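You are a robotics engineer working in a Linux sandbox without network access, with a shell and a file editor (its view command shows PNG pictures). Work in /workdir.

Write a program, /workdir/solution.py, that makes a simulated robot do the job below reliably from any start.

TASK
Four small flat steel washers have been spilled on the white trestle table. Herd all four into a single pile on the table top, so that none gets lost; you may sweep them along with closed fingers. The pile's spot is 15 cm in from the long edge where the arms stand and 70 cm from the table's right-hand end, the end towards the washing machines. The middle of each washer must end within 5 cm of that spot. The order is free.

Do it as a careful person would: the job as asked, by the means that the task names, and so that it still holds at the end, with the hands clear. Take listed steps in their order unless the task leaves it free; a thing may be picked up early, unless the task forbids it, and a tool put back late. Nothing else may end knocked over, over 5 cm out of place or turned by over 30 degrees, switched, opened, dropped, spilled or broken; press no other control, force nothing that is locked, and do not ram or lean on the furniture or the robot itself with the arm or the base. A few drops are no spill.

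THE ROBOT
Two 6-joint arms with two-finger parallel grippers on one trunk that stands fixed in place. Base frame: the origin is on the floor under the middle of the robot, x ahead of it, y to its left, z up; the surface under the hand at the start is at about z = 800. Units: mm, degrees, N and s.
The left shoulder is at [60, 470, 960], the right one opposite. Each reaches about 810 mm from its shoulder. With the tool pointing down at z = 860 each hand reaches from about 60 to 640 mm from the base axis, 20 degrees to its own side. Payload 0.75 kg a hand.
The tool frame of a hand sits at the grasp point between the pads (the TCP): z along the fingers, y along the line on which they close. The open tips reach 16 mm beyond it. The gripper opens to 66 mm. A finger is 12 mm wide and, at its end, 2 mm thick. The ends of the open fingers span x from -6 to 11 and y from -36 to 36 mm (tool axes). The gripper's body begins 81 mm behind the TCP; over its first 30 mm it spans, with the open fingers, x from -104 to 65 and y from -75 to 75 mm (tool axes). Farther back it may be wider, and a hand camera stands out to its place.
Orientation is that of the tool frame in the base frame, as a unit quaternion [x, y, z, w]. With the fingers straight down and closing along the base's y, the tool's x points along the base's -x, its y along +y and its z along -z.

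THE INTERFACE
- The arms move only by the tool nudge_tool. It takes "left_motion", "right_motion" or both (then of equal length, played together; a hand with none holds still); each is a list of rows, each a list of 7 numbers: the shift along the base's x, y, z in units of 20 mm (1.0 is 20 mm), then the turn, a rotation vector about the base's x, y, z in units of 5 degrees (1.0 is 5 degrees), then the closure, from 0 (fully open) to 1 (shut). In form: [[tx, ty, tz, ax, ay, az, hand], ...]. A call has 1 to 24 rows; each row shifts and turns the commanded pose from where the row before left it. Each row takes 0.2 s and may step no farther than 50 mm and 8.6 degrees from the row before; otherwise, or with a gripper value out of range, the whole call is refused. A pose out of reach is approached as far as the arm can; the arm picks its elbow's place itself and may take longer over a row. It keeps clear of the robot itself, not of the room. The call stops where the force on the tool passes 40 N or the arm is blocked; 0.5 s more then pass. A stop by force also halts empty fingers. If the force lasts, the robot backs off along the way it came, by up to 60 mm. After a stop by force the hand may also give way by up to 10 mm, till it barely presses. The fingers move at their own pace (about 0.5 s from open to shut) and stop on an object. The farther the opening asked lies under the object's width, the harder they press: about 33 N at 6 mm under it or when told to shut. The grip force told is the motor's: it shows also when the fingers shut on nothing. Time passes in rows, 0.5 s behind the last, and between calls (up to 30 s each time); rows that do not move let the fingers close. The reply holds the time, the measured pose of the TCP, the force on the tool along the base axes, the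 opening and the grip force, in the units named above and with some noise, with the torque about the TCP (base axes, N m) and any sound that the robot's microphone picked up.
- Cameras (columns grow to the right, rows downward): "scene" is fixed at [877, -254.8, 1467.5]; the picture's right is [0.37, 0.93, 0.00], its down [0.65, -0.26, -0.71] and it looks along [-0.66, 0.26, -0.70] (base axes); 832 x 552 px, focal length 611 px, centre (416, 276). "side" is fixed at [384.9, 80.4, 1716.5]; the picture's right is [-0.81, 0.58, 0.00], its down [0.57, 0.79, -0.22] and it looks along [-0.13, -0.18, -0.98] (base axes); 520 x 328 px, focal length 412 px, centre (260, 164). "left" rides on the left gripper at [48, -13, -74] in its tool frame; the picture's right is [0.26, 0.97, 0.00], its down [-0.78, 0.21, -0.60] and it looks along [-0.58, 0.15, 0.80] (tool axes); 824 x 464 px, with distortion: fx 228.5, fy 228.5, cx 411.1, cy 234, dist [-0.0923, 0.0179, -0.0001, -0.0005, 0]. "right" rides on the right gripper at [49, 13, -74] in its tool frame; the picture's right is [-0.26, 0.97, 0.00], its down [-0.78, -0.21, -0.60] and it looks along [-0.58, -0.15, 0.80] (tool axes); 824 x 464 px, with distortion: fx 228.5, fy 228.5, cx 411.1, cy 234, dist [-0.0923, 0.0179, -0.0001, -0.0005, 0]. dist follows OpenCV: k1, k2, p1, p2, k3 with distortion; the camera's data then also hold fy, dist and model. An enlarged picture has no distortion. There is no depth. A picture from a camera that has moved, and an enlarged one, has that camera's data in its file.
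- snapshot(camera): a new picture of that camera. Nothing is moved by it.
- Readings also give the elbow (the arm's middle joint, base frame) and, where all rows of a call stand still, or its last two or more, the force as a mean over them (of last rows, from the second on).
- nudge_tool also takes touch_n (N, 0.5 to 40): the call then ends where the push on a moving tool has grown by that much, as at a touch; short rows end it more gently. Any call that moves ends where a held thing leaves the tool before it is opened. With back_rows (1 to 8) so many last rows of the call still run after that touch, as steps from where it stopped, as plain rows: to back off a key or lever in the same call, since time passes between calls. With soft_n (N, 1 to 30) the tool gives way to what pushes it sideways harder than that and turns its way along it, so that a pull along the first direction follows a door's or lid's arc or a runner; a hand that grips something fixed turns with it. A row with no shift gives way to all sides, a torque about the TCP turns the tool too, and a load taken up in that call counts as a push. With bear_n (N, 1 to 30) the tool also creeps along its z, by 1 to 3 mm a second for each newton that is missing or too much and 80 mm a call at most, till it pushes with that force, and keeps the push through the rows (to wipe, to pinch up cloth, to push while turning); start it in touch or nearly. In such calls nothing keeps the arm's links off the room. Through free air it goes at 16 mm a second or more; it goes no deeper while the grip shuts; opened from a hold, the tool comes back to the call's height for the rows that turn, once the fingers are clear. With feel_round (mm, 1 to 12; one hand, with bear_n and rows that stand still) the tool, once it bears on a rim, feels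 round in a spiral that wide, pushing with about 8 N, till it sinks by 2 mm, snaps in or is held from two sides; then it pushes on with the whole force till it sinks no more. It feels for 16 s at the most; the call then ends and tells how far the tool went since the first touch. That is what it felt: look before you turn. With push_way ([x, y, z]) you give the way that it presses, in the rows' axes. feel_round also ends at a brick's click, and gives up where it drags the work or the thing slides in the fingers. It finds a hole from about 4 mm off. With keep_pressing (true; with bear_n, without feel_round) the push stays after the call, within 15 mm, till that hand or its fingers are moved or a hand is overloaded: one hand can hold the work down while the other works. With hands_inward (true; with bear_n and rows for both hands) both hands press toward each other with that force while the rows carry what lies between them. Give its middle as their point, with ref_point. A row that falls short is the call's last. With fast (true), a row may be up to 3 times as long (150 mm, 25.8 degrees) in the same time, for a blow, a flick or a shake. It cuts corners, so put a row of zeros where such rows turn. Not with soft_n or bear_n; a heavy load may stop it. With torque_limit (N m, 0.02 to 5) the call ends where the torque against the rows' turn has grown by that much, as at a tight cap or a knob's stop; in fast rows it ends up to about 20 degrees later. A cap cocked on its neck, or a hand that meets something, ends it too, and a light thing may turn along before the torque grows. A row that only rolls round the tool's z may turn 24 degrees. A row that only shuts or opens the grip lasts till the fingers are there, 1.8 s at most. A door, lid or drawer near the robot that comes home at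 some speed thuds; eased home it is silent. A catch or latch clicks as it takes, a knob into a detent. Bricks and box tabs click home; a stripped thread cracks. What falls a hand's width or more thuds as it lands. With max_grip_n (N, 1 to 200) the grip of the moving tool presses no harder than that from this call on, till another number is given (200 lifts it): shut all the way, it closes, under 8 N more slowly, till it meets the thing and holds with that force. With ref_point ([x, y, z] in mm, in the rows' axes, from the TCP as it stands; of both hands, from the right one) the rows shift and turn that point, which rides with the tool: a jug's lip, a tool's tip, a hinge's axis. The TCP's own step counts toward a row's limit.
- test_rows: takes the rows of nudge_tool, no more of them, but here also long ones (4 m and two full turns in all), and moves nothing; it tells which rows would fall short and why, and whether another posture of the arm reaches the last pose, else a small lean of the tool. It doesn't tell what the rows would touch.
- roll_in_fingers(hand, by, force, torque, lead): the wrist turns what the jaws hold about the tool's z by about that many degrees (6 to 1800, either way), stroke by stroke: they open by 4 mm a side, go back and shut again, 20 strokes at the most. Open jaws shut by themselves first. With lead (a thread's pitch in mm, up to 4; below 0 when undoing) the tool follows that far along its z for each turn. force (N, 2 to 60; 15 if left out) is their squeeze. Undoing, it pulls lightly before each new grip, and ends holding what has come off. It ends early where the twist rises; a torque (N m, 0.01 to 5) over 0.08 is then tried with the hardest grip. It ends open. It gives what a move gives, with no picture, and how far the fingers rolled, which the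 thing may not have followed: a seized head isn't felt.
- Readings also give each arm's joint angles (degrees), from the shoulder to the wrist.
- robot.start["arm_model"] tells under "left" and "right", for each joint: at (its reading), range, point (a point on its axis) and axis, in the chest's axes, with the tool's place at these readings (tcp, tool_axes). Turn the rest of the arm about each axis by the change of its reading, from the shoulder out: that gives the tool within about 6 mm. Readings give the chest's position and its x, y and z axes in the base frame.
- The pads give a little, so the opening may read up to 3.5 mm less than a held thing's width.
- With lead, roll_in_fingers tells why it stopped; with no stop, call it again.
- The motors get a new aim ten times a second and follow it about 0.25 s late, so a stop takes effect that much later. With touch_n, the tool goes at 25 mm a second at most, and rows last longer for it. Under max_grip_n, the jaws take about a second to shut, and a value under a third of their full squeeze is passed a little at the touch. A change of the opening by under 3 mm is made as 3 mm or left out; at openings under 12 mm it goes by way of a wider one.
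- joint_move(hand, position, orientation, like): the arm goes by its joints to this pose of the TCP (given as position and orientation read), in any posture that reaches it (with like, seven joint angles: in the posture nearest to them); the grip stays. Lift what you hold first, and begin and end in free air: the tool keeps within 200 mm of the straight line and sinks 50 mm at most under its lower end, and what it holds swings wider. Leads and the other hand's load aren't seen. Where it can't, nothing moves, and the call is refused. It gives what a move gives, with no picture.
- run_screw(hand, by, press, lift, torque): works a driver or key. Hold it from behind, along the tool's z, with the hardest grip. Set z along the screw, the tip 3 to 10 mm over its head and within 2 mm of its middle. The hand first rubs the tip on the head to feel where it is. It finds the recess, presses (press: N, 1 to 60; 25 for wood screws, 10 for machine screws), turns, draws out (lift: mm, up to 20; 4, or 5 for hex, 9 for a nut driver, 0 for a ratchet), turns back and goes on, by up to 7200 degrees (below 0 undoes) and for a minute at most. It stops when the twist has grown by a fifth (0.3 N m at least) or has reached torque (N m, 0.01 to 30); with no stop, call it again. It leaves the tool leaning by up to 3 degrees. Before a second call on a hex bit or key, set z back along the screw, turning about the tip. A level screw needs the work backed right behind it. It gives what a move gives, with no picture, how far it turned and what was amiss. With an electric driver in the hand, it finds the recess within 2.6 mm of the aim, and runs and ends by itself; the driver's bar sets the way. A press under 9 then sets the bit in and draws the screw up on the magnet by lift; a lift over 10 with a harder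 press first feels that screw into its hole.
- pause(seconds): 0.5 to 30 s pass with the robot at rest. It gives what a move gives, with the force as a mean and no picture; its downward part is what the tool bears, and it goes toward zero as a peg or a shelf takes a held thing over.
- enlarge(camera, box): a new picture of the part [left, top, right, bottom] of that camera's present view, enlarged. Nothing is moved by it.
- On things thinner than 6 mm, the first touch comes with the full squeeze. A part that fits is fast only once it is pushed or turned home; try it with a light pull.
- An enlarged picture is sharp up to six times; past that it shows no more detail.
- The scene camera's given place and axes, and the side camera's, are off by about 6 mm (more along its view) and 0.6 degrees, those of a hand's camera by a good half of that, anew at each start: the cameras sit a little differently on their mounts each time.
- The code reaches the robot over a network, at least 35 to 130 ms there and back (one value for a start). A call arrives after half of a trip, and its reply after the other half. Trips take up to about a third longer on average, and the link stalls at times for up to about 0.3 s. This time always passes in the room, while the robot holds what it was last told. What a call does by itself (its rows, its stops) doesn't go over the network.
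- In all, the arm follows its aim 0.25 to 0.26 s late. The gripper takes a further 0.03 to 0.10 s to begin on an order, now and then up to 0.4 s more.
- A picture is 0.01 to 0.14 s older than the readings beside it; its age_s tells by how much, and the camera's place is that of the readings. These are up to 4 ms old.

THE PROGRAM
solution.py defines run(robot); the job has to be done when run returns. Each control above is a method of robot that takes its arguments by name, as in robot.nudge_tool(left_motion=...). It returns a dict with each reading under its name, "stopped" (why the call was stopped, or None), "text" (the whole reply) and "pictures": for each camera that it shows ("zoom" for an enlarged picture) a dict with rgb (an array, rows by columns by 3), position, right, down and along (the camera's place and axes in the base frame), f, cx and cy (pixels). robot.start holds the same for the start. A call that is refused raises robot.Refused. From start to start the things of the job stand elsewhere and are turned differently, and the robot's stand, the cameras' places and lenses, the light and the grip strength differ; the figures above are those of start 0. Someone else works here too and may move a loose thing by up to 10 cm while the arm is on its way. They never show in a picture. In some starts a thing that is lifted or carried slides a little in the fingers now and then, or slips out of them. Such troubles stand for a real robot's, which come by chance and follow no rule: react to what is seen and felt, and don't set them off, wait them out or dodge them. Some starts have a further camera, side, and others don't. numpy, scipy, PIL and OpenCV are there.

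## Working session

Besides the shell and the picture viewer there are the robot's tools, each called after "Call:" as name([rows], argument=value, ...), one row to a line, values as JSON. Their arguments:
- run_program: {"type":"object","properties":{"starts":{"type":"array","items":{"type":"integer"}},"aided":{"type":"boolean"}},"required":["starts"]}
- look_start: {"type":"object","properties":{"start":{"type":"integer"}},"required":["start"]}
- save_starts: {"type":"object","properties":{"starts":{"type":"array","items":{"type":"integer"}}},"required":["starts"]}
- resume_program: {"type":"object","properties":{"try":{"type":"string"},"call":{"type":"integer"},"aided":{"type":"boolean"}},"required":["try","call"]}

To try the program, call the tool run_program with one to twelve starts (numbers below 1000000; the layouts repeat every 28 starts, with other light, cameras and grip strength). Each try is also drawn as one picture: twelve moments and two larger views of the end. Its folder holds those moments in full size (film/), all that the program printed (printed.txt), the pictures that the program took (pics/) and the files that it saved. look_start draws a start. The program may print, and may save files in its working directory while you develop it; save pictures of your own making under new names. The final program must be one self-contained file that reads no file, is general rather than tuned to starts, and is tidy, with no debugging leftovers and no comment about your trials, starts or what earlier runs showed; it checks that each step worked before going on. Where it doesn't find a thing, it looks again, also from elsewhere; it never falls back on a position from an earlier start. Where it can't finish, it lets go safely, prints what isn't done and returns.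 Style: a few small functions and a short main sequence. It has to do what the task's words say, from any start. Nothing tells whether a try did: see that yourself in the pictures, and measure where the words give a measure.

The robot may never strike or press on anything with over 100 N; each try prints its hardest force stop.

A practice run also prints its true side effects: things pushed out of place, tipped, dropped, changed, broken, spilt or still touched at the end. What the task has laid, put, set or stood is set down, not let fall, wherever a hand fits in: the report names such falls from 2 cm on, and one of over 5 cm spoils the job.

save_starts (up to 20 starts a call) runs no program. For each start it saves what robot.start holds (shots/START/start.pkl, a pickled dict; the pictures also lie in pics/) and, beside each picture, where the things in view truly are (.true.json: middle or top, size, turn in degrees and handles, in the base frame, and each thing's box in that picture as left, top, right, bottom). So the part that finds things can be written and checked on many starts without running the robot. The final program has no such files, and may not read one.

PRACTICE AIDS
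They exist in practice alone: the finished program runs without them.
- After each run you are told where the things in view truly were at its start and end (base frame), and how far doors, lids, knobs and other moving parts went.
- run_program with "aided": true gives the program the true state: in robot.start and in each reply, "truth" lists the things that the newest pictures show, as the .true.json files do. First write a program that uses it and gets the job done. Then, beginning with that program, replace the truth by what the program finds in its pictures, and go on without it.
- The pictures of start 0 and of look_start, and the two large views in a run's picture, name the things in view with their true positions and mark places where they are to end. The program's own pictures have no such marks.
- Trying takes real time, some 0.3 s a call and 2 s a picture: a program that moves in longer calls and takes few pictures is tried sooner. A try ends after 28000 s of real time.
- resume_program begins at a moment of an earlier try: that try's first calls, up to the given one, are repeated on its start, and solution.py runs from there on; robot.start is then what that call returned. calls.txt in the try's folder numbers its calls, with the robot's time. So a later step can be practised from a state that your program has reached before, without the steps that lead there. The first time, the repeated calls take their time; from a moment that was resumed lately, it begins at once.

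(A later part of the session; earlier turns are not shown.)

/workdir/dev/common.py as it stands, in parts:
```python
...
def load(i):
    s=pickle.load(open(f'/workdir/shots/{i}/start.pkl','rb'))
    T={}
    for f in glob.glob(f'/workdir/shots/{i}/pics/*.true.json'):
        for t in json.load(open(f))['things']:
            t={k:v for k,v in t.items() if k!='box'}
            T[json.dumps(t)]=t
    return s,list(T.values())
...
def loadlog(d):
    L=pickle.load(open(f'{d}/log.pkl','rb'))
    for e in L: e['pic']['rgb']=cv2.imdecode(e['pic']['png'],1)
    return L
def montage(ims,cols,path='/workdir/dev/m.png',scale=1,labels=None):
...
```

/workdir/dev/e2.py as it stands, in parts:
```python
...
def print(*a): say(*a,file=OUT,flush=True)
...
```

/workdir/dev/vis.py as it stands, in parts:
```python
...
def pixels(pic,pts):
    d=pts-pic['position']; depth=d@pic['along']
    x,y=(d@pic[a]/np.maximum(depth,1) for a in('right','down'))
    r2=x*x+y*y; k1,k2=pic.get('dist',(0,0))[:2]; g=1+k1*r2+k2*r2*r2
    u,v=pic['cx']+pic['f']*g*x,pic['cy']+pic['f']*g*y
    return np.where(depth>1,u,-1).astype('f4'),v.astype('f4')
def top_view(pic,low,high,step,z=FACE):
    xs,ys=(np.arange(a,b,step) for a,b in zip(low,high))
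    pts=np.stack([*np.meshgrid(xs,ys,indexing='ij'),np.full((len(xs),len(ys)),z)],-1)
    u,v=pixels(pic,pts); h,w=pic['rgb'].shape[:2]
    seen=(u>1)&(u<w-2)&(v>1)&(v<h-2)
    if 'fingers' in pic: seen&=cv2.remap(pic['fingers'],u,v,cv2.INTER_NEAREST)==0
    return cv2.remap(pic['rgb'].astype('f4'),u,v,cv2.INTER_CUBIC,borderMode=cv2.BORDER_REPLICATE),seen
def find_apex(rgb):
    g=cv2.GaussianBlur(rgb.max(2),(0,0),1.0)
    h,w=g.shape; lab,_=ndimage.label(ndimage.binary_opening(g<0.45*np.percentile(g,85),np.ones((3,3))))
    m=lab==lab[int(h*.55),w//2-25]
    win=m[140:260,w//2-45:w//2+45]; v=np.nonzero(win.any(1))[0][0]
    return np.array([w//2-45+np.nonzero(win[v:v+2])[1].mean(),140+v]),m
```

View /workdir/dev/m.png

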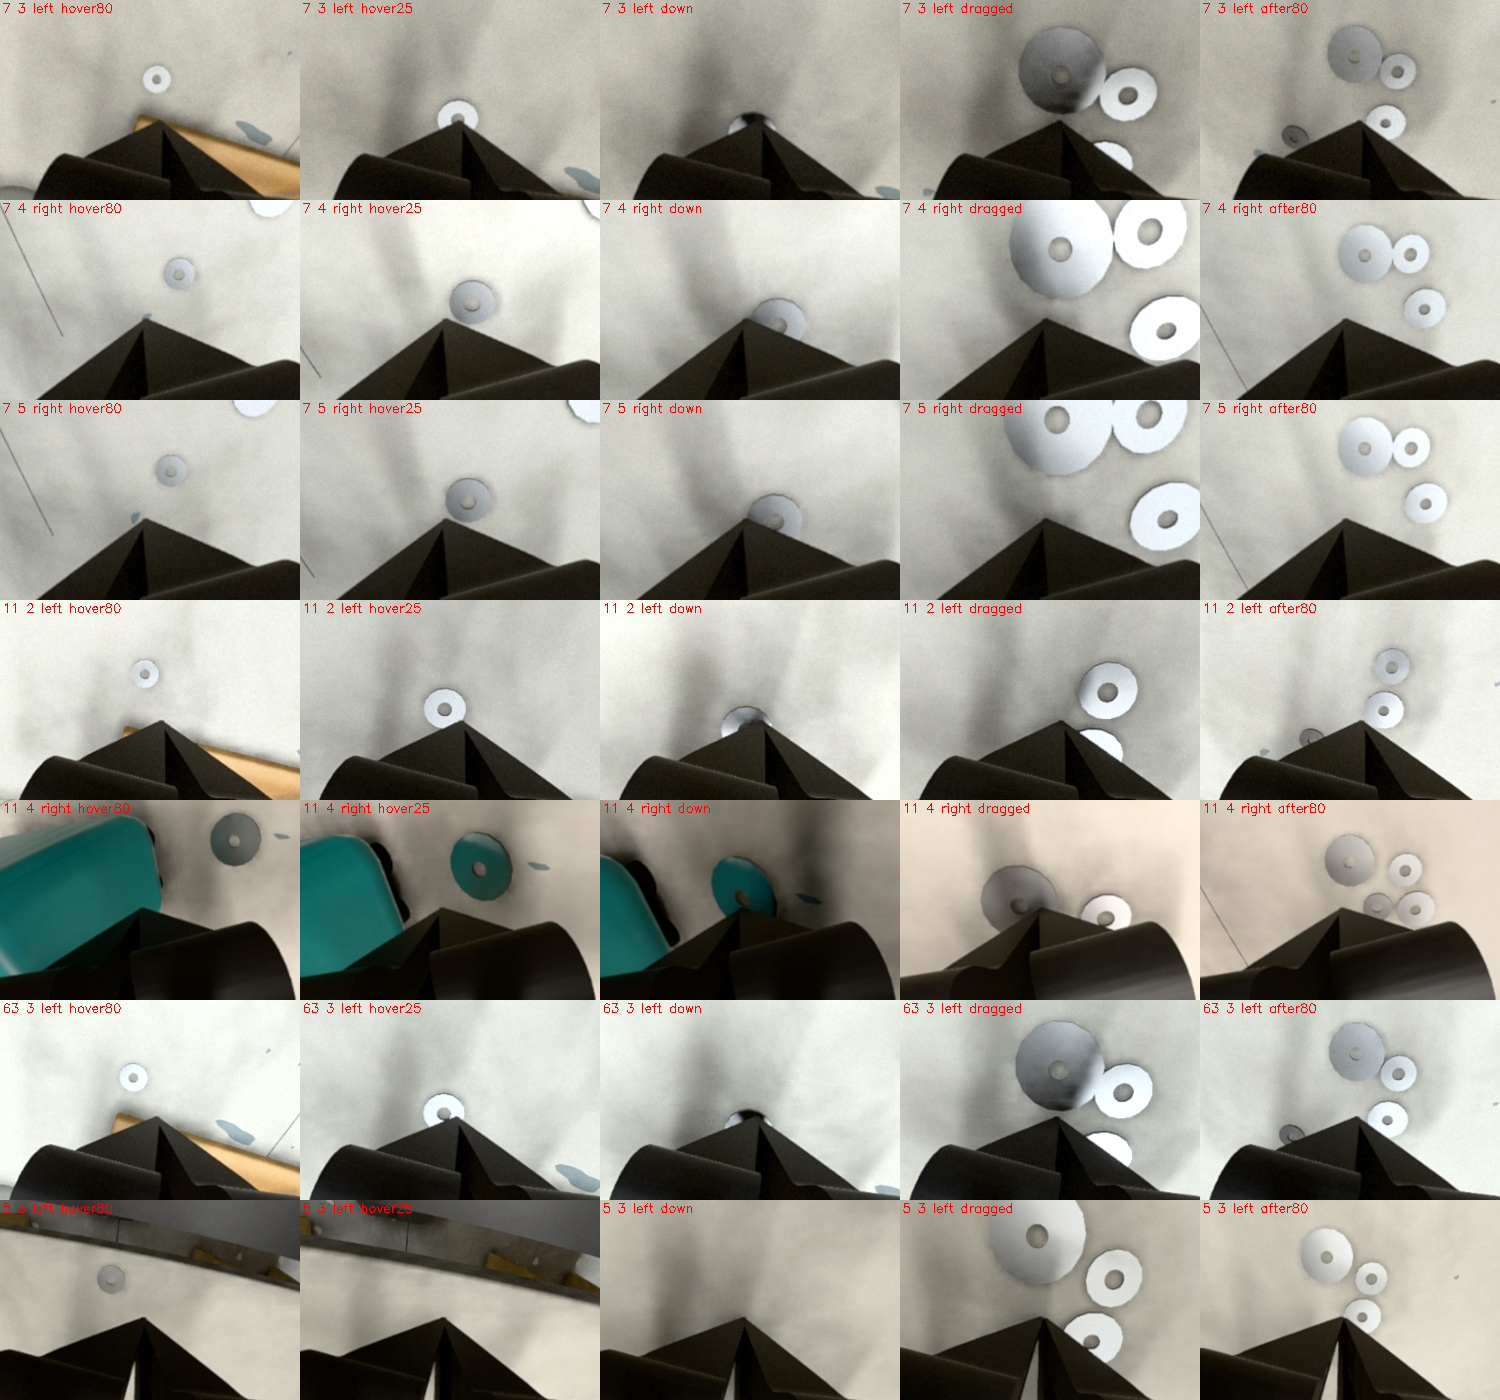

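```bash
cd /workdir; cat >> dev/common.py <<'E'
def camrot(p): 
    u,_,vt=np.linalg.svd(np.c_[p['right'],p['down'],p['along']]); return u@vt
def add_tool(L,st):
    s=load(st)[0]
    for e in L:
        c=e['cam']
        if c in('left','right'):
            p0=s['pictures'][c]; C0=camrot(p0); C=camrot(e['pic'])
            e['R']=Rot.from_matrix(C@C0.T)*Rot.from_quat(s[c+'_orientation'])
            e['tcp']=e['pic']['position']+C@C0.T@(s[c+'_position']-p0['position'])
    return L
def logs(pat):
    for d in sorted(glob.glob('/workdir/runs/'+pat)):
        st=int(d.split('start')[-1]); yield st,add_tool(loadlog(d),st)
E
cat > /tmp/a.py <<'E'
import sys; sys.path.insert(0,'/workdir/dev')
from common import *; from vis import *
np.set_printoptions(precision=1,suppress=True,linewidth=200)
ims=[]
for st,L in logs('00[67]*'):
    for c in('left','right'):
        E=[e for e in L if e['cam']==c and e['label'] in('park','survey','edgehigh','edgelow','pile')]
        A=np.array([find_apex(e['pic']['rgb'])[0] for e in E])
        e=E[0]; P=e['tcp']+e['R'].apply([6,0,17])
        print(st,c,A.round().astype(int).tolist(),np.array(pixels(e['pic'],P)))
        im=E[1]['pic']['rgb'].copy(); m=find_apex(im)[1]; im[m]=im[m]*.5+[100,0,0]; ims.append(im)
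print(L[0]['read'].keys())
montage(ims,5,scale=.38)
E
python3 /tmp/a.py
```

```text
0 left [[418, 196], [419, 196], [418, 196]] [415.6 192.1]
0 right [[411, 191], [411, 191], [411, 191], [411, 191], [411, 191]] [405.6 190.5]
15 left [[415, 190], [415, 190], [415, 190]] [415.6 191. ]
15 right [[406, 185], [406, 185], [406, 185], [406, 185], [406, 185]] [405.6 189.6]
10 left [[402, 194], [400, 193], [402, 194], [402, 194]] [415.4 192.3]
10 right [[411, 189], [411, 190], [411, 189], [412, 190]] [407.1 190.3]
11 left [[420, 191], [421, 190], [420, 191]] [415.8 193.3]
11 right [[402, 178], [402, 178], [403, 178], [404, 179], [404, 179]] [409.  194.8]
16 left [[411, 189], [411, 188], [411, 189], [411, 189]] [416.6 192.4]
16 right [[394, 180], [394, 180], [395, 181], [395, 181]] [407.8 188.7]
3 left [[416, 185], [416, 186], [416, 185], [416, 185]] [415.1 192.1]
3 right [[403, 194], [403, 194], [403, 193], [403, 194]] [405.5 190.6]
5 left [[403, 186], [401, 188], [412, 140], [412, 140]] [413.2 192.3]
5 right [[404, 189], [404, 189], [404, 189], [403, 189]] [406.5 193.6]
58 left [[418, 191], [420, 189], [419, 191], [419, 191]] [415.5 191.6]
58 right [[403, 192], [403, 192], [403, 192], [392, 189]] [405.9 191.7]
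6 left [[405, 193], [405, 193], [405, 193]] [413.9 194.8]
6 right [[405, 183], [405, 183], [405, 183], [405, 183], [405, 183]] [410.3 193.9]
63 left [[416, 187], [416, 187], [416, 187]] [416.2 193.6]
63 right [[401, 186], [401, 186], [400, 186], [400, 186], [400, 186]] [409.4 190.4]
7 left [[419, 191], [419, 191], [419, 191]] [415.8 193.5]
7 right [[406, 189], [406, 189], [406, 189], [406, 189], [406, 189]] [407.8 190.1]
8 left [[413, 183], [412, 184], [413, 183], [413, 183]] [413.1 191.7]
8 right [[403, 185], [404, 185], [403, 185], [404, 185]] [405.3 192.8]
dict_keys(['stopped', 'taken', 'truth'])
```

View /workdir/dev/m.png

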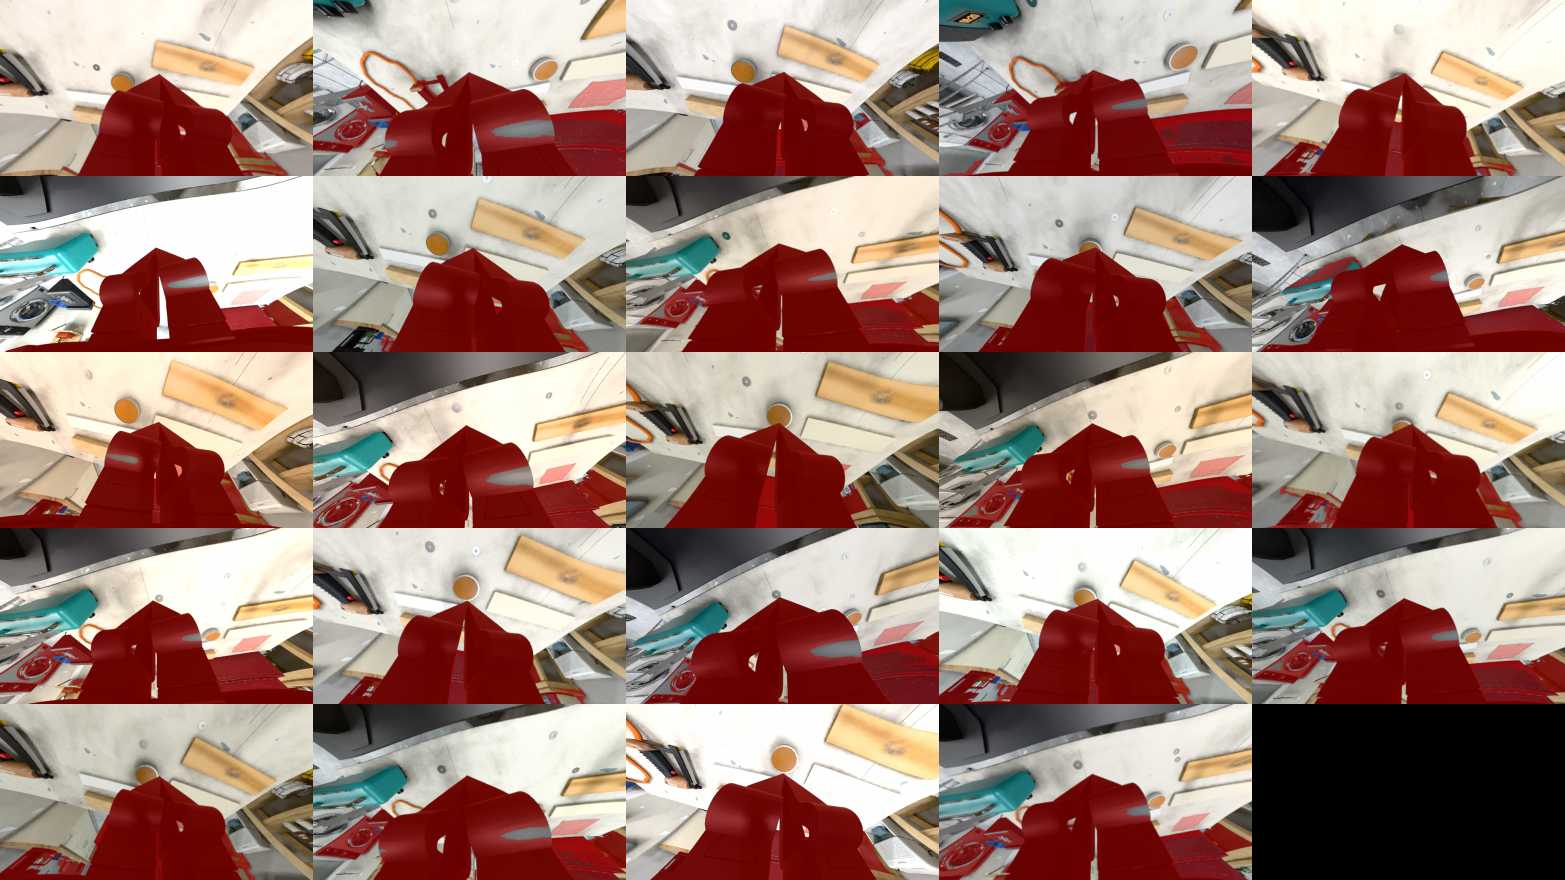

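```bash
cd /workdir; cat >> dev/vis.py <<'E'

APEX=np.array([7,0,17.])
def finger_outline(shots):
    """shots: rgb pictures of one hand camera"""
    light=np.max([g/np.percentile(g,85) for g in (cv2.GaussianBlur(s.max(2),(0,0),1.0) for s in shots)],0)
    h,w=light.shape
    lab,_=ndimage.label(ndimage.binary_opening(light<0.5,np.ones((3,3))))
    m=lab==np.bincount(lab[lab>0]).argmax()
    m=np.maximum.accumulate(m,0)
    v=m.any(1).argmax()
    return np.array([np.nonzero(m[v:v+2])[1].mean(),v]),cv2.dilate(m.astype('u1'),np.ones((7,7)))
def correct(pic,apex_px,mask,tip):
    x,y=(apex_px-[pic['cx'],pic['cy']])/pic['f']
    ray=pic['along']+x*pic['right']+y*pic['down']
    return dict(pic,fingers=mask,position=tip-ray*((tip-pic['position'])@ray)/(ray@ray))
def ring_kernel(r,step,width):
    n=int((r+2*width)/step)+1; a=np.arange(-n,n+1)*step; z=a[:,None]+1j*a[None]
    k=np.exp(-0.5*((abs(z)-r)/width)**2); k/=k.sum()
    return k,k*np.exp(-2j*np.angle(z))
PAR=dict(sig=0.8,blur=0.7,eps=2.0,width=0.5,hole=3.6)
def ring_maps(pic,low,high,step):
    img,seen=top_view(pic,low,high,step)
    img=cv2.GaussianBlur(img,(0,0),PAR['sig'])
    gx,gy=np.gradient(img,axis=(0,1)); g=gx+1j*gy
    f=lambda a:cv2.GaussianBlur(a,(0,0),PAR['blur'])
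    z=(g*g).sum(2); e=f((abs(g)**2).sum(2)); z=f(z.real.copy())+1j*f(z.imag.copy())
    noise=max(np.median(e[seen]) if seen.any() else 1,0.3)
    q=(z/(e+PAR['eps']*noise)*seen).astype('c8')
    def conv(a,k): return cv2.filter2D(a.astype('f4'),-1,k.astype('f4'),borderType=cv2.BORDER_CONSTANT)
    def ring(r):
        k,kq=ring_kernel(r,step,PAR['width']*step)
        vis=conv(seen,k)
        return (conv(q.real,kq.real)-conv(q.imag,kq.imag))/np.maximum(vis,0.5),vis
    radii=np.arange(9,20.1,step*0.7)
    S=np.array([ring(r)[0] for r in radii])
    hole=ndimage.maximum_filter(np.max([ring(r)[0] for r in(PAR['hole']-.4,PAR['hole']+.4)],0),3)
    return img,seen,S.max(0),radii[S.argmax(0)],hole
def rings(pic,low,high,step,thr=0.15):
    img,seen,rim,rad,hole=ring_maps(pic,low,high,step)
    pk=(rim==ndimage.maximum_filter(rim,int(12/step)*2+1))&(rim>thr)
    out=[]; white=np.percentile(img[seen].min(1),75) if seen.any() else 1
    for i,j in zip(*np.nonzero(pk)):
        t=np.linspace(0,2*np.pi,32,endpoint=False); r=(rad[i,j]+5)/step
        ii=np.clip((i+r*np.cos(t)).astype(int),0,img.shape[0]-1); jj=np.clip((j+r*np.sin(t)).astype(int),0,img.shape[1]-1)
        s=seen[ii,jj]; sur=np.median(img[ii,jj].min(1)[s])/white if s.any() else 0
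        out.append((low[0]+i*step,low[1]+j*step,rad[i,j],rim[i,j],hole[i,j],sur,s.mean()))
    return np.array(out).reshape(-1,7)
E
cat > dev/ev_fixed.py <<'E'
import sys,time; sys.path.insert(0,'/workdir/dev')
from common import *; from vis import *
np.set_printoptions(precision=2,suppress=True,linewidth=200)
res={}
for cam in('scene','side'):
    TP=[];FP=[]
    for i in sorted(map(int,os.listdir('/workdir/shots'))):
        s,T=load(i); p=s['pictures'][cam]; tb=[t for t in T if 'top' in t][0]['top']
        W=np.array([t['centre'][:2]+t['size'][:1] for t in json.load(open(f'/workdir/shots/{i}/pics/000_{cam}.true.json'))['things'] if 'washer' in t['name'] and 'box' in t])
        D=rings(p,(tb[0]-410,-500),(720,420),1.0 if cam=='scene' else 1.5)
        used=np.zeros(len(D),bool)
        for w in W:
            d=np.linalg.norm(D[:,:2]-w[:2],axis=1); c=np.nonzero(d<24)[0]
            if len(c): k=c[np.argmax(D[c,3]-d[c]*0.005)]; used[k]=True; TP.append((i,*w,*(D[k,:2]-w[:2]),*D[k,2:]))
            else: TP.append((i,*w,0,0,0,0,0,0,0))
        FP+=[(i,*d) for d in D[~used]]
    TP=np.array(TP);FP=np.array(FP); res[cam]=TP,FP
    print(cam,len(TP),'rim pct',np.percentile(TP[:,7],[1,5,10,25,50]),'hole',np.percentile(TP[:,8],[1,5,10,25,50]),'sur',np.percentile(TP[:,9],[1,5,50]),'err',np.percentile(np.hypot(TP[:,4],TP[:,5]),[50,90,99]),TP[:,4:6].std(0))
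    print(TP[np.argsort(TP[:,7])[:8]])
    F=FP[FP[:,6]>0.6]; print('FP',len(F)); print(F[np.argsort(-F[:,4])[:10]])
pickle.dump(res,open('/tmp/fixed.pkl','wb'))
E
time python3 dev/ev_fixed.py
```

```text
scene 240 rim pct [0.28 0.68 0.74 0.86 0.92] hole [0.05 0.4  0.49 0.66 0.79] sur [0.76 0.84 0.99] err [ 8.06 14.32 18.33] [6.73 6.36]
[[  63.    503.    102.     28.      0.      0.      0.      0.      0.      0.      0.  ]
 [  63.    393.    248.     22.      0.      0.      0.      0.      0.      0.      0.  ]
 [  63.    260.    124.     22.     -4.      7.     11.8     0.21    0.02    1.      1.  ]
 [  14.    430.    224.     22.      5.      3.     10.4     0.38    0.3     1.07    1.  ]
 [  63.    305.   -249.     34.     -5.     -1.     11.8     0.48    0.08    0.89    1.  ]
 [  35.    260.    124.     22.      2.     -8.     10.4     0.56    0.34    1.04    1.  ]
 [   4.    234.     70.     22.     -6.      6.     10.4     0.57    0.46    1.04    1.  ]
 [  71.    335.    138.     22.     -8.      1.     10.4     0.62    0.53    1.      1.  ]]
FP 13688
[[  63.    301.    101.     11.8     0.93    0.82    1.      1.  ]
 [  63.    352.   -287.     18.8     0.91    0.71    0.98    1.  ]
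 [  63.    439.    228.     12.5     0.89    0.79    1.      1.  ]
 [  63.    558.     75.     16.      0.86    0.83    1.      1.  ]
 [   3.    583.   -162.      9.      0.71    0.27    1.06    1.  ]
 [  13.    557.   -321.      9.      0.7     0.31    0.89    0.44]
 [  72.    591.   -271.     13.9     0.7     0.3     0.84    0.5 ]
 [  15.    596.    155.     11.8     0.69    0.33    0.96    0.56]
 [  71.    554.   -292.     15.3     0.68    0.07    0.98    0.53]
 [  56.    584.   -150.      9.      0.68    0.31    1.04    1.  ]]
side 237 rim pct [0.3  0.42 0.51 0.65 0.8 ] hole [0.1  0.21 0.38 0.58 0.7 ] sur [0.76 0.84 1.  ] err [ 5.59 10.6  19.44] [5.47 4.63]
[[  72.    335.   -136.     34.     22.     -8.5     9.      0.26    0.1     0.88    1.  ]
 [  71.    269.     28.     22.      8.      4.5    11.1     0.28    0.36    1.03    1.  ]
 [  63.    393.    248.     22.      7.      0.5    13.2     0.29    0.15    1.02    1.  ]
 [   9.    318.     67.     22.     -5.     -4.5     9.      0.33    0.62    1.      1.  ]
 [   3.    249.   -141.     34.      5.5     7.     15.3     0.35    0.29    0.99    1.  ]
 [   5.    223.    130.     22.      1.5    -4.5    10.05    0.36    0.59    1.06    1.  ]
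 [  19.    272.     41.     22.     -5.5    -1.      9.      0.37    0.34    1.03    1.  ]
 [  63.    260.    124.     22.      9.5     1.5    11.1     0.38    0.52    1.01    1.  ]]
FP 14217
[[  66.    328.   -398.      9.      0.77    0.55    0.61    0.5 ]
 [   6.    689.5  -221.     11.1     0.74    0.35    0.78    0.59]
 [  62.    338.5  -383.      9.      0.74    0.69    0.66    0.5 ]
 [   2.    278.5   292.     16.35    0.74    0.11    1.03    1.  ]
 [  63.    698.5   248.5     9.      0.74    0.72    0.79    0.53]
 [  62.    247.    257.5    14.25    0.73    0.51    1.05    1.  ]
 [  66.    296.5   269.5    14.25    0.73    0.28    0.99    1.  ]
 [  40.    298.    251.5    16.35    0.73    0.24    1.05    1.  ]
 [  58.    371.5   322.     14.25    0.73    0.29    1.03    1.  ]
 [  17.    358.    224.5    11.1     0.73    0.46    1.01    1.  ]]
real	1m21.576s
user	1m20.837s
sys	0m1.320s
```

```bash
cd /workdir; cat > dev/ev_hand.py <<'E'
import sys,time; sys.path.insert(0,'/workdir/dev')
from common import *; from vis import *
np.set_printoptions(precision=2,suppress=True,linewidth=200)
def prep(L):
    for c in('left','right'):
        E=[e for e in L if e['cam']==c]
        ap,m=finger_outline([e['pic']['rgb'] for e in E[:4]])
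        for e in E:
            e['tip']=e['tcp']+e['R'].apply(APEX); e['cp']=correct(e['pic'],ap,m,e['tip']); e['apex']=ap
    return L
if __name__=='__main__':
  TP={};FP={};ims={}
  for st,L in logs('00[67]*'):
    prep(L)
    for n,e in enumerate(L):
        if 'cp' not in e or e['label'] in('endhigh','endlow','endhigh2','edgelow'): continue
        p=e['cp']; t=e['tip']; lab=e['label']
        if lab in('park','survey','edgehigh'): lab='high'; lo,hi,step=(max(t[0]-100,190),t[1]-250),(t[0]+250,t[1]+250),1.0; tol=45
        elif lab in('pile',): lo,hi,step=t[:2]-90,t[:2]+90,1.0; tol=30
        elif lab in('hover80','after80'): lo,hi,step=t[:2]-90,t[:2]+90,0.7; tol=22
        else: lo,hi,step=t[:2]-50,t[:2]+50,0.5; tol=17
        D=rings(p,lo,hi,step); used=np.zeros(len(D),bool)
        W=np.array(e['W'])
        for w in W:
            if not(np.all(w[:2]>np.array(lo)+20) and np.all(w[:2]<np.array(hi)-20)): continue
            vis=top_view(p,w[:2]-14,w[:2]+14,1)[1].mean()
            if vis<(0.3 if lab in('down','dragged','hover25') else 0.99): continue
            d=np.linalg.norm(D[:,:2]-w[:2],axis=1); c=np.nonzero((d<tol)&~used)[0]
            if len(c): k=c[np.argmax(D[c,3]-d[c]*0.012-abs(D[c,2]-w[3]/2)*.04)]; used[k]=True; TP.setdefault(lab,[]).append((st,n,w[3],*(D[k,:2]-w[:2]),*D[k,2:]))
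            else: TP.setdefault(lab,[]).append((st,n,w[3],0,0,0,0,0,0,0))
        FP.setdefault(lab,[]).extend((st,n,*d) for d in D[~used] if np.linalg.norm(W[:,:2]-d[:2],axis=1).min()>tol+5)
  for lab in TP:
    T=np.array(TP[lab]);F=np.array(FP[lab])
    print('==',lab,len(T),'rim',np.percentile(T[:,6],[1,5,10,25,50]),'hole',np.percentile(T[:,7],[1,5,10,25,50]),'sur',np.percentile(T[:,8],[1,5,50]),'err',T[:,3:5].mean(0),T[:,3:5].std(0),'r',np.percentile(T[:,5]*2/T[:,2],[5,50,95]))
    print(T[np.argsort(T[:,6])[:4]])
    F=F[(F[:,7]>0.5)]; print('FP',len(F)); print(F[np.argsort(-F[:,5])[:4]])
  pickle.dump((TP,FP),open('/tmp/hand.pkl','wb'))
E
time python3 dev/ev_hand.py
```

```text
== high 85 rim [0.14 0.33 0.61 0.78 0.93] hole [0.08 0.18 0.35 0.75 0.86] sur [0.59 0.86 0.99] err [-1.96 -0.64] [11.79 13.05] r [0.82 0.99 1.07]
[[  7.     4.    22.     0.     0.     0.     0.     0.     0.     0.  ]
 [ 63.     4.    22.   -15.    21.05  10.4    0.16   0.13   1.03   1.  ]
 [ 10.     4.    28.    -4.   -25.98   9.     0.17   0.09   1.     1.  ]
 [ 58.     1.    34.     1.04  -7.69  10.4    0.28   0.17   1.     1.  ]]
FP 5865
[[  10.      2.    259.81  574.82    9.      0.81    0.38    0.97    1.  ]
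 [  10.      2.    468.81  255.82   10.4     0.73    0.08    0.92    0.5 ]
 [  63.      6.    590.15 -297.58    9.      0.72    0.72    0.6     0.5 ]
 [  58.      2.    465.43  262.8    18.8     0.71    0.22    0.52    0.5 ]]
== hover80 63 rim [0.1  0.52 0.7  0.79 0.85] hole [0.02 0.35 0.46 0.62 0.86] sur [0.46 0.85 0.92] err [-1.5   1.24] [4.87 7.92] r [0.91 1.   1.09]
[[ 7.   42.   28.    0.    0.    0.    0.    0.    0.    0.  ]
 [ 7.   36.   28.    6.14 -6.55 13.41  0.16  0.05  1.02  1.  ]
 [ 7.   48.   28.    7.71 -6.8  13.9   0.22  0.03  1.02  1.  ]
 [10.   12.   34.   -2.1   2.43 15.37  0.51  0.64  1.    1.  ]]
FP 1049
[[  63.     30.    430.69  247.5    13.9     0.83    0.      0.73    0.5 ]
 [   0.     31.    579.18 -141.57    9.      0.75    0.23    0.88    1.  ]
 [   7.     30.    429.33  244.77    9.98    0.7     0.1     0.69    0.53]
 [  11.     24.    431.58  155.1     9.      0.64    0.3     0.71    0.47]]
== hover25 53 rim [0.39 0.76 0.82 0.86 0.9 ] hole [0.   0.02 0.41 0.53 0.77] sur [0.39 0.8  0.92] err [-1.23  0.93] [2.77 5.52] r [0.9  0.98 1.13]
[[11.   37.   34.    0.    0.    0.    0.    0.    0.    0.  ]
 [10.   13.   34.   -2.75  0.31 15.3   0.75  0.45  1.    0.72]
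 [ 8.   31.   22.   -1.33 -1.81  9.    0.75  0.    0.92  0.53]
 [16.   25.   34.   -0.16  2.74 16.    0.76  0.62  1.    0.62]]
FP 462
[[   0.     26.    460.48  153.82    9.      0.67    0.1     0.77    0.62]
 [  58.     13.    358.29 -138.71   13.9     0.59    0.12    0.71    0.53]
 [  16.     37.    430.49  251.36    9.      0.56    0.41    0.82    1.  ]
 [   3.     13.    191.1  -174.7    12.15    0.49    0.22    0.64    1.  ]]
== down 34 rim [0.61 0.66 0.7  0.78 0.84] hole [-0.    0.    0.    0.    0.03] sur [0.65 0.68 0.77] err [-1.61  0.28] [1.59 4.94] r [0.92 1.01 1.14]
[[58.   20.   22.   -1.15  3.69 10.4   0.6  -0.    0.71  0.47]
 [ 6.   32.   22.   -0.27  1.14 11.8   0.64  0.    0.78  0.5 ]
 [ 8.   26.   22.   -0.89 -2.61 10.75  0.67  0.    0.71  0.5 ]
 [ 5.   26.   22.   -1.35 -7.   11.45  0.7   0.52  0.77  0.53]]
FP 426
[[  10.     20.    391.26   98.39   10.4     0.54    0.18    0.69    0.53]
 [   3.     14.    216.82 -185.36   15.65    0.52    0.01    0.75    1.  ]
 [  58.     14.    357.78  -80.51   17.05    0.5     0.11    0.97    0.5 ]
 [   3.     32.    287.66  162.04   10.75    0.5     0.25    0.66    0.47]]
== dragged 76 rim [0.19 0.56 0.61 0.74 0.84] hole [0.   0.   0.   0.56 0.72] sur [0.46 0.69 0.84] err [-1.17  0.59] [2.38 5.71] r [0.84 0.98 1.09]
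[[ 7.   45.   22.    0.    0.    0.    0.    0.    0.    0.  ]
 [ 7.   39.   34.   -3.95 -4.7  11.1   0.26  0.04  0.82  1.  ]
 [ 6.   39.   22.   -0.64 -7.39  9.    0.49  0.    0.61  0.44]
 [58.   21.   22.   -1.16  4.45  9.35  0.55  0.    0.72  0.5 ]]
FP 336
[[  10.     15.    370.93  -52.63   13.9     0.59   -0.2     0.98    0.53]
 [   3.     27.    300.78 -132.32   19.15    0.5    -0.01    0.89    1.  ]
 [   3.     21.    360.84 -114.02    9.      0.48    0.1     0.59    0.62]
 [   7.     45.    305.85  -28.24    9.35    0.47    0.02    1.08    1.  ]]
== after80 95 rim [0.63 0.69 0.75 0.79 0.85] hole [0.32 0.45 0.54 0.77 0.91] sur [0.77 0.78 0.88] err [-1.43  2.05] [3.35 8.64] r [0.91 0.99 1.08]
[[63.   28.   22.   -3.17  0.54 10.96  0.62  0.88  0.83  1.  ]
 [10.   34.   22.    2.06  4.98  9.49  0.63  0.9   0.89  1.  ]
 [58.   34.   28.   -0.18  3.8  13.41  0.66  0.87  0.82  0.91]
 [ 7.   28.   22.   -2.94  0.75 11.45  0.67  0.74  0.82  1.  ]]
FP 900
[[ 11.    16.   357.69 -69.81  11.94   0.59   0.5    0.87   0.62]
 [ 58.    16.   355.65 -14.31  13.41   0.56   0.14   0.8    0.56]
 [ 58.    16.   359.85   8.09   9.     0.56   0.44   0.88   0.97]
 [ 58.    28.   433.5  -63.76   9.     0.54   0.22   0.72   0.56]]
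== pile 48 rim [0.08 0.23 0.53 0.62 0.74] hole [0.02 0.1  0.4  0.77 0.88] sur [0.38 0.83 0.93] err [-0.1   3.57] [ 8.39 12.71] r [0.86 0.94 1.05]
[[ 7.   53.   34.    0.    0.    0.    0.    0.    0.    0.  ]
 [ 7.   53.   22.   17.18 13.99 16.    0.16  0.03  0.92  1.  ]
 [ 5.   42.   22.    0.58  9.23  9.    0.21  0.1   0.95  1.  ]
 [11.   48.   22.    6.66 20.18 10.4   0.27  0.1   0.98  1.  ]]
FP 211
[[   6.     42.    450.89  -20.61    9.      0.55    0.19    0.94    1.  ]
 [   3.     36.    450.14 -176.96    9.      0.54    0.2     0.91    1.  ]
 [   6.     42.    439.89  -87.61    9.      0.54    0.11    0.87    1.  ]
 [   8.     36.    451.42  -70.2     9.      0.51    0.21    0.83    1.  ]]
real	1m53.742s
user	1m52.650s
sys	0m0.414s
```

```bash
cd /workdir; cat > /tmp/a.py <<'E'
import sys; sys.path.insert(0,'/workdir/dev')
from ev_hand import *
TP,FP=pickle.load(open('/tmp/hand.pkl','rb'))
rows=[]
for st,L in logs('00[67]*'):
    prep(L)
    for n,e in enumerate(L):
        if e['label']!='hover80': continue
        out=[]
        for k,step in((0,.7),(1,.5),(2,.5)):
            f=L[n+k]; t=f['tip']; W=np.array(f['W']); w=W[np.linalg.norm(W[:,:2]-t[:2],axis=1).argmin()]
            D=rings(f['cp'],w[:2]-50,w[:2]+50,step); D=D[(np.linalg.norm(D[:,:2]-w[:2],axis=1)<30)&(D[:,3]>.5)]
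            if len(D) and np.linalg.norm(w[:2]-t[:2])<35: d=D[D[:,3].argmax()]; out.append((t[2]-802,*(d[:2]-w[:2]),d[2]*2/w[3]))
        if len(out)==3:
            o=np.array(out); sl=(o[0,1:3]-o[1,1:3])/(o[0,0]-o[1,0]); lean=e['R'].apply([0,0,-1])[:2]
            print(st,e['cam'][0],w[:2],'lean',lean.round(1),'z',o[2,0].round(1),'e0',o[2,1:3].round(1),'e25',o[1,1:3].round(1),'deg',np.degrees(sl).round(1),'sc',o[2,3].round(2))
            rows.append((*o[2,1:3],*sl,np.linalg.norm(lean)))
r=np.array(rows); r=r[r[:,4]<.15]
for a in(0,1):
    c=np.polyfit(r[:,2+a],r[:,a],1); print(c,r[:,a].std(),(r[:,a]-np.polyval(c,r[:,2+a])).std(),np.degrees(r[:,2+a].std()))
E
python3 /tmp/a.py
```

```text
0 r [ 360. -226.] lean [-0. -0.] z -0.0 e0 [-0.5 -0.5] e25 [-1.   0.5] deg [-4.   1.3] sc 1.06
0 r [289.  69.] lean [-0.  -0.1] z 2.2 e0 [-0.5 -2. ] e25 [-1.5 -2.5] deg [-3.6  0.1] sc 1.04
0 l [447. 104.] lean [ 0. -0.] z -2.8 e0 [-2. -6.] e25 [ 1.5 -5. ] deg [3.9 0.8] sc 0.95
0 r [591. -59.] lean [-0.4 -0.3] z 0.2 e0 [-1.  -4.5] e25 [-2.5 -4. ] deg [-3.9  2.8] sc 1.07
15 r [269.  28.] lean [-0.  0.] z 0.3 e0 [-5.   4.5] e25 [-6.   5.5] deg [-1.9  1.8] sc 1.01
15 l [468.   3.] lean [-0.1  0.2] z 0.5 e0 [-2.5 -3. ] e25 [-1.5 -4.5] deg [-0.2 -2.9] sc 1.02
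15 l [335. 138.] lean [-0.  0.] z -0.7 e0 [-3.5 -5. ] e25 [-3.  -5.5] deg [-0.6 -2.5] sc 1.01
15 r [ 305. -362.] lean [-0.   0.6] z -6.2 e0 [-14.    7.5] e25 [-13.   8.] deg [-1.3  0.8] sc 0.82
10 r [392. -96.] lean [-0. -0.] z 0.7 e0 [-1.5  1. ] e25 [-3.   0.5] deg [1.2 1.9] sc 0.96
10 l [375. 130.] lean [-0.  0.] z -0.8 e0 [1. 3.] e25 [2.5 4. ] deg [0.  1.1] sc 0.98
10 l [457.  92.] lean [-0.  0.] z -1.1 e0 [0.5 3. ] e25 [2. 4.] deg [-1.2 -0.1] sc 0.94
10 l [430. 218.] lean [-0.  0.] z -1.0 e0 [-1.  2.] e25 [1.  3.5] deg [-1.   0.3] sc 0.95
11 r [276.  43.] lean [-0. -0.] z 1.4 e0 [-4.  4.] e25 [-7.5  4.5] deg [-4.1  3.7] sc 1.14
11 l [507.  20.] lean [-0.2  0.2] z -1.2 e0 [-2.5 -4.5] e25 [-3.  -4.5] deg [ 2.5 -2.6] sc 1.02
11 l [378. 161.] lean [-0.  0.] z -2.6 e0 [-3.5 -5. ] e25 [-1. -6.] deg [ 1.6 -1. ] sc 1.01
11 r [410. -82.] lean [-0.  0.] z 0.8 e0 [-4.5  1.5] e25 [-5.5  5. ] deg [-2.4  4.3] sc 0.85
11 r [ 270. -349.] lean [-0.   0.5] z -7.0 e0 [-16.5   7. ] e25 [-16.   8.] deg [-0.4  2.6] sc 0.86
11 r [325. -77.] lean [-0. -0.] z 0.6 e0 [-4.   3.5] e25 [-6.5  6.5] deg [-3.1  3.2] sc 1.0
16 r [470. -39.] lean [-0.1 -0.1] z -2.1 e0 [-2.   3.5] e25 [0.  2.5] deg [2.8 0. ] sc 0.92
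16 r [ 338. -133.] lean [-0. -0.] z -2.2 e0 [-2.5  5. ] e25 [-0.5  3. ] deg [ 2.8 -1.4] sc 0.92
16 l [324. 139.] lean [-0.  0.] z -1.4 e0 [-2.  -0.5] e25 [-0.5  0. ] deg [ 0.2 -1.6] sc 0.95
16 l [468. 201.] lean [-0.  0.] z -1.0 e0 [-2.5  0. ] e25 [0.5 0. ] deg [ 1.  -0.8] sc 0.91
3 r [ 249. -141.] lean [-0. -0.] z -1.5 e0 [0.5 0. ] e25 [3. 0.] deg [ 1.5 -4.2] sc 0.98
3 r [481. -96.] lean [ 0. -0.] z -2.1 e0 [-2.  -0.5] e25 [-0.5 -2.5] deg [ 1.  -3.9] sc 0.94
3 r [238.  42.] lean [-0. -0.] z -2.2 e0 [0. 0.] e25 [ 2. -2.] deg [ 1.8 -1.7] sc 1.01
3 l [282. 184.] lean [-0.  0.] z -0.7 e0 [-2.5 -2.5] e25 [ 1.5 -2. ] deg [3.1 1.7] sc 0.85
5 l [465.  28.] lean [-0.1  0.1] z -1.4 e0 [-2. -7.] e25 [-0.5 -8. ] deg [2.5 1.5] sc 0.99
5 r [ 290. -133.] lean [-0. -0.] z -2.0 e0 [-2.  3.] e25 [-0.5  3.5] deg [ 4.1 -0.9] sc 0.94
5 l [360. 180.] lean [-0.  0.] z -1.9 e0 [-1. -7.] e25 [ 1.5 -7. ] deg [ 3. -1.] sc 1.04
5 l [279. 190.] lean [-0.  0.] z -1.6 e0 [-2.5 -8.5] e25 [-1.5 -7.5] deg [ 3.4 -1. ] sc 0.98
58 r [ 348. -107.] lean [-0. -0.] z -0.8 e0 [-1.  -3.5] e25 [-2. -3.] deg [-1.6  2.4] sc 0.94
58 l [305. 149.] lean [-0.  0.] z -0.8 e0 [-1.5  4. ] e25 [0.5 4.5] deg [-2.9 -0.6] sc 0.91
58 l [432. 170.] lean [-0.  0.] z -0.7 e0 [-1.5  3. ] e25 [-0.5  3. ] deg [-1.4  0.2] sc 0.98
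58 l [548. 113.] lean [-0.1  0.1] z -1.4 e0 [-0.5  2.5] e25 [-2.   2.5] deg [-0.4  0. ] sc 0.97
6 l [450.  18.] lean [-0.1  0.1] z -0.3 e0 [-1.   0.5] e25 [-0.5  0.5] deg [-0.6 -0.9] sc 0.94
6 r [ 311. -141.] lean [-0. -0.] z -1.6 e0 [ 2.  -4.5] e25 [ 1.5 -3.5] deg [-3.6 -2.8] sc 1.0
6 l [428. 151.] lean [-0.  0.] z -0.7 e0 [-1.  1.] e25 [0. 1.] deg [-0.3 -0.6] sc 1.01
6 r [398. -43.] lean [-0. -0.] z -1.6 e0 [ 2.5 -2.5] e25 [ 0.5 -6.5] deg [-3.  -0.8] sc 1.23
63 l [260. 124.] lean [-0.  0.] z 0.6 e0 [-2.5 -2.5] e25 [-3.  -2.5] deg [-2.1 -1.9] sc 1.04
63 r [ 305. -249.] lean [-0. -0.] z -0.7 e0 [-2.5  9. ] e25 [-2.5 10.5] deg [0.8 4.4] sc 0.98
63 l [504. 101.] lean [-0.  0.] z -0.0 e0 [-2. -2.] e25 [-1.5 -2. ] deg [-1. -2.] sc 0.99
63 l [394. 248.] lean [-0.  0.] z -0.7 e0 [-3.5 -2.5] e25 [-1. -3.] deg [-1.2 -1.2] sc 0.88
63 r [407. -97.] lean [-0. -0.] z -0.1 e0 [-1.  10.5] e25 [-3. 11.] deg [0.6 4.9] sc 1.14
7 l [260. 124.] lean [-0.  0.] z 0.9 e0 [-3.  -2.5] e25 [-2.5 -2.5] deg [-1.9 -1.3] sc 1.01
7 r [ 305. -249.] lean [-0. -0.] z -0.7 e0 [-1.5 10. ] e25 [-3. 12.] deg [-2.1  6.3] sc 1.11
7 l [506.  99.] lean [-0.  0.] z 0.2 e0 [-2.  -1.5] e25 [-2.  -1.5] deg [ 0.7 -0.7] sc 0.97
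7 l [394. 248.] lean [-0.  0.] z -0.3 e0 [-2.5 -2. ] e25 [-0.5 -2.5] deg [-0.4 -2.2] sc 0.98
7 r [407. -94.] lean [-0. -0.] z -2.3 e0 [-2.  10.5] e25 [-3.5 14. ] deg [-0.3  3.1] sc 1.14
7 r [406. -90.] lean [-0. -0.] z -0.3 e0 [-2.5 11.5] e25 [-3.5 13.5] deg [-0.9  3.5] sc 1.14
7 r [395. -81.] lean [-0. -0.] z -2.0 e0 [-2.5 11. ] e25 [-3.  13.5] deg [-0.1  4.5] sc 1.14
8 l [390. 111.] lean [-0. -0.] z -3.4 e0 [-2.  -3.5] e25 [ 2. -2.] deg [3.1 2.3] sc 0.94
8 r [ 279. -168.] lean [-0. -0.] z -1.4 e0 [-2.  0.] e25 [ 1. -1.] deg [ 1.4 -2.6] sc 0.9
8 l [297. 196.] lean [-0.  0.] z -2.7 e0 [-1.5 -3. ] e25 [ 2.5 -1.5] deg [3.5 1.2] sc 0.91
8 l [330. 210.] lean [-0.  0.] z -2.7 e0 [-1. -2.] e25 [-1.  -1.5] deg [6.6 2.2] sc 1.01
[-1.29 -1.73] 1.4746221958775612 1.4736382168257056 2.4011766504651715
[66.93  0.19] 4.840070321428004 3.96721108791937 2.3735589381908055
```

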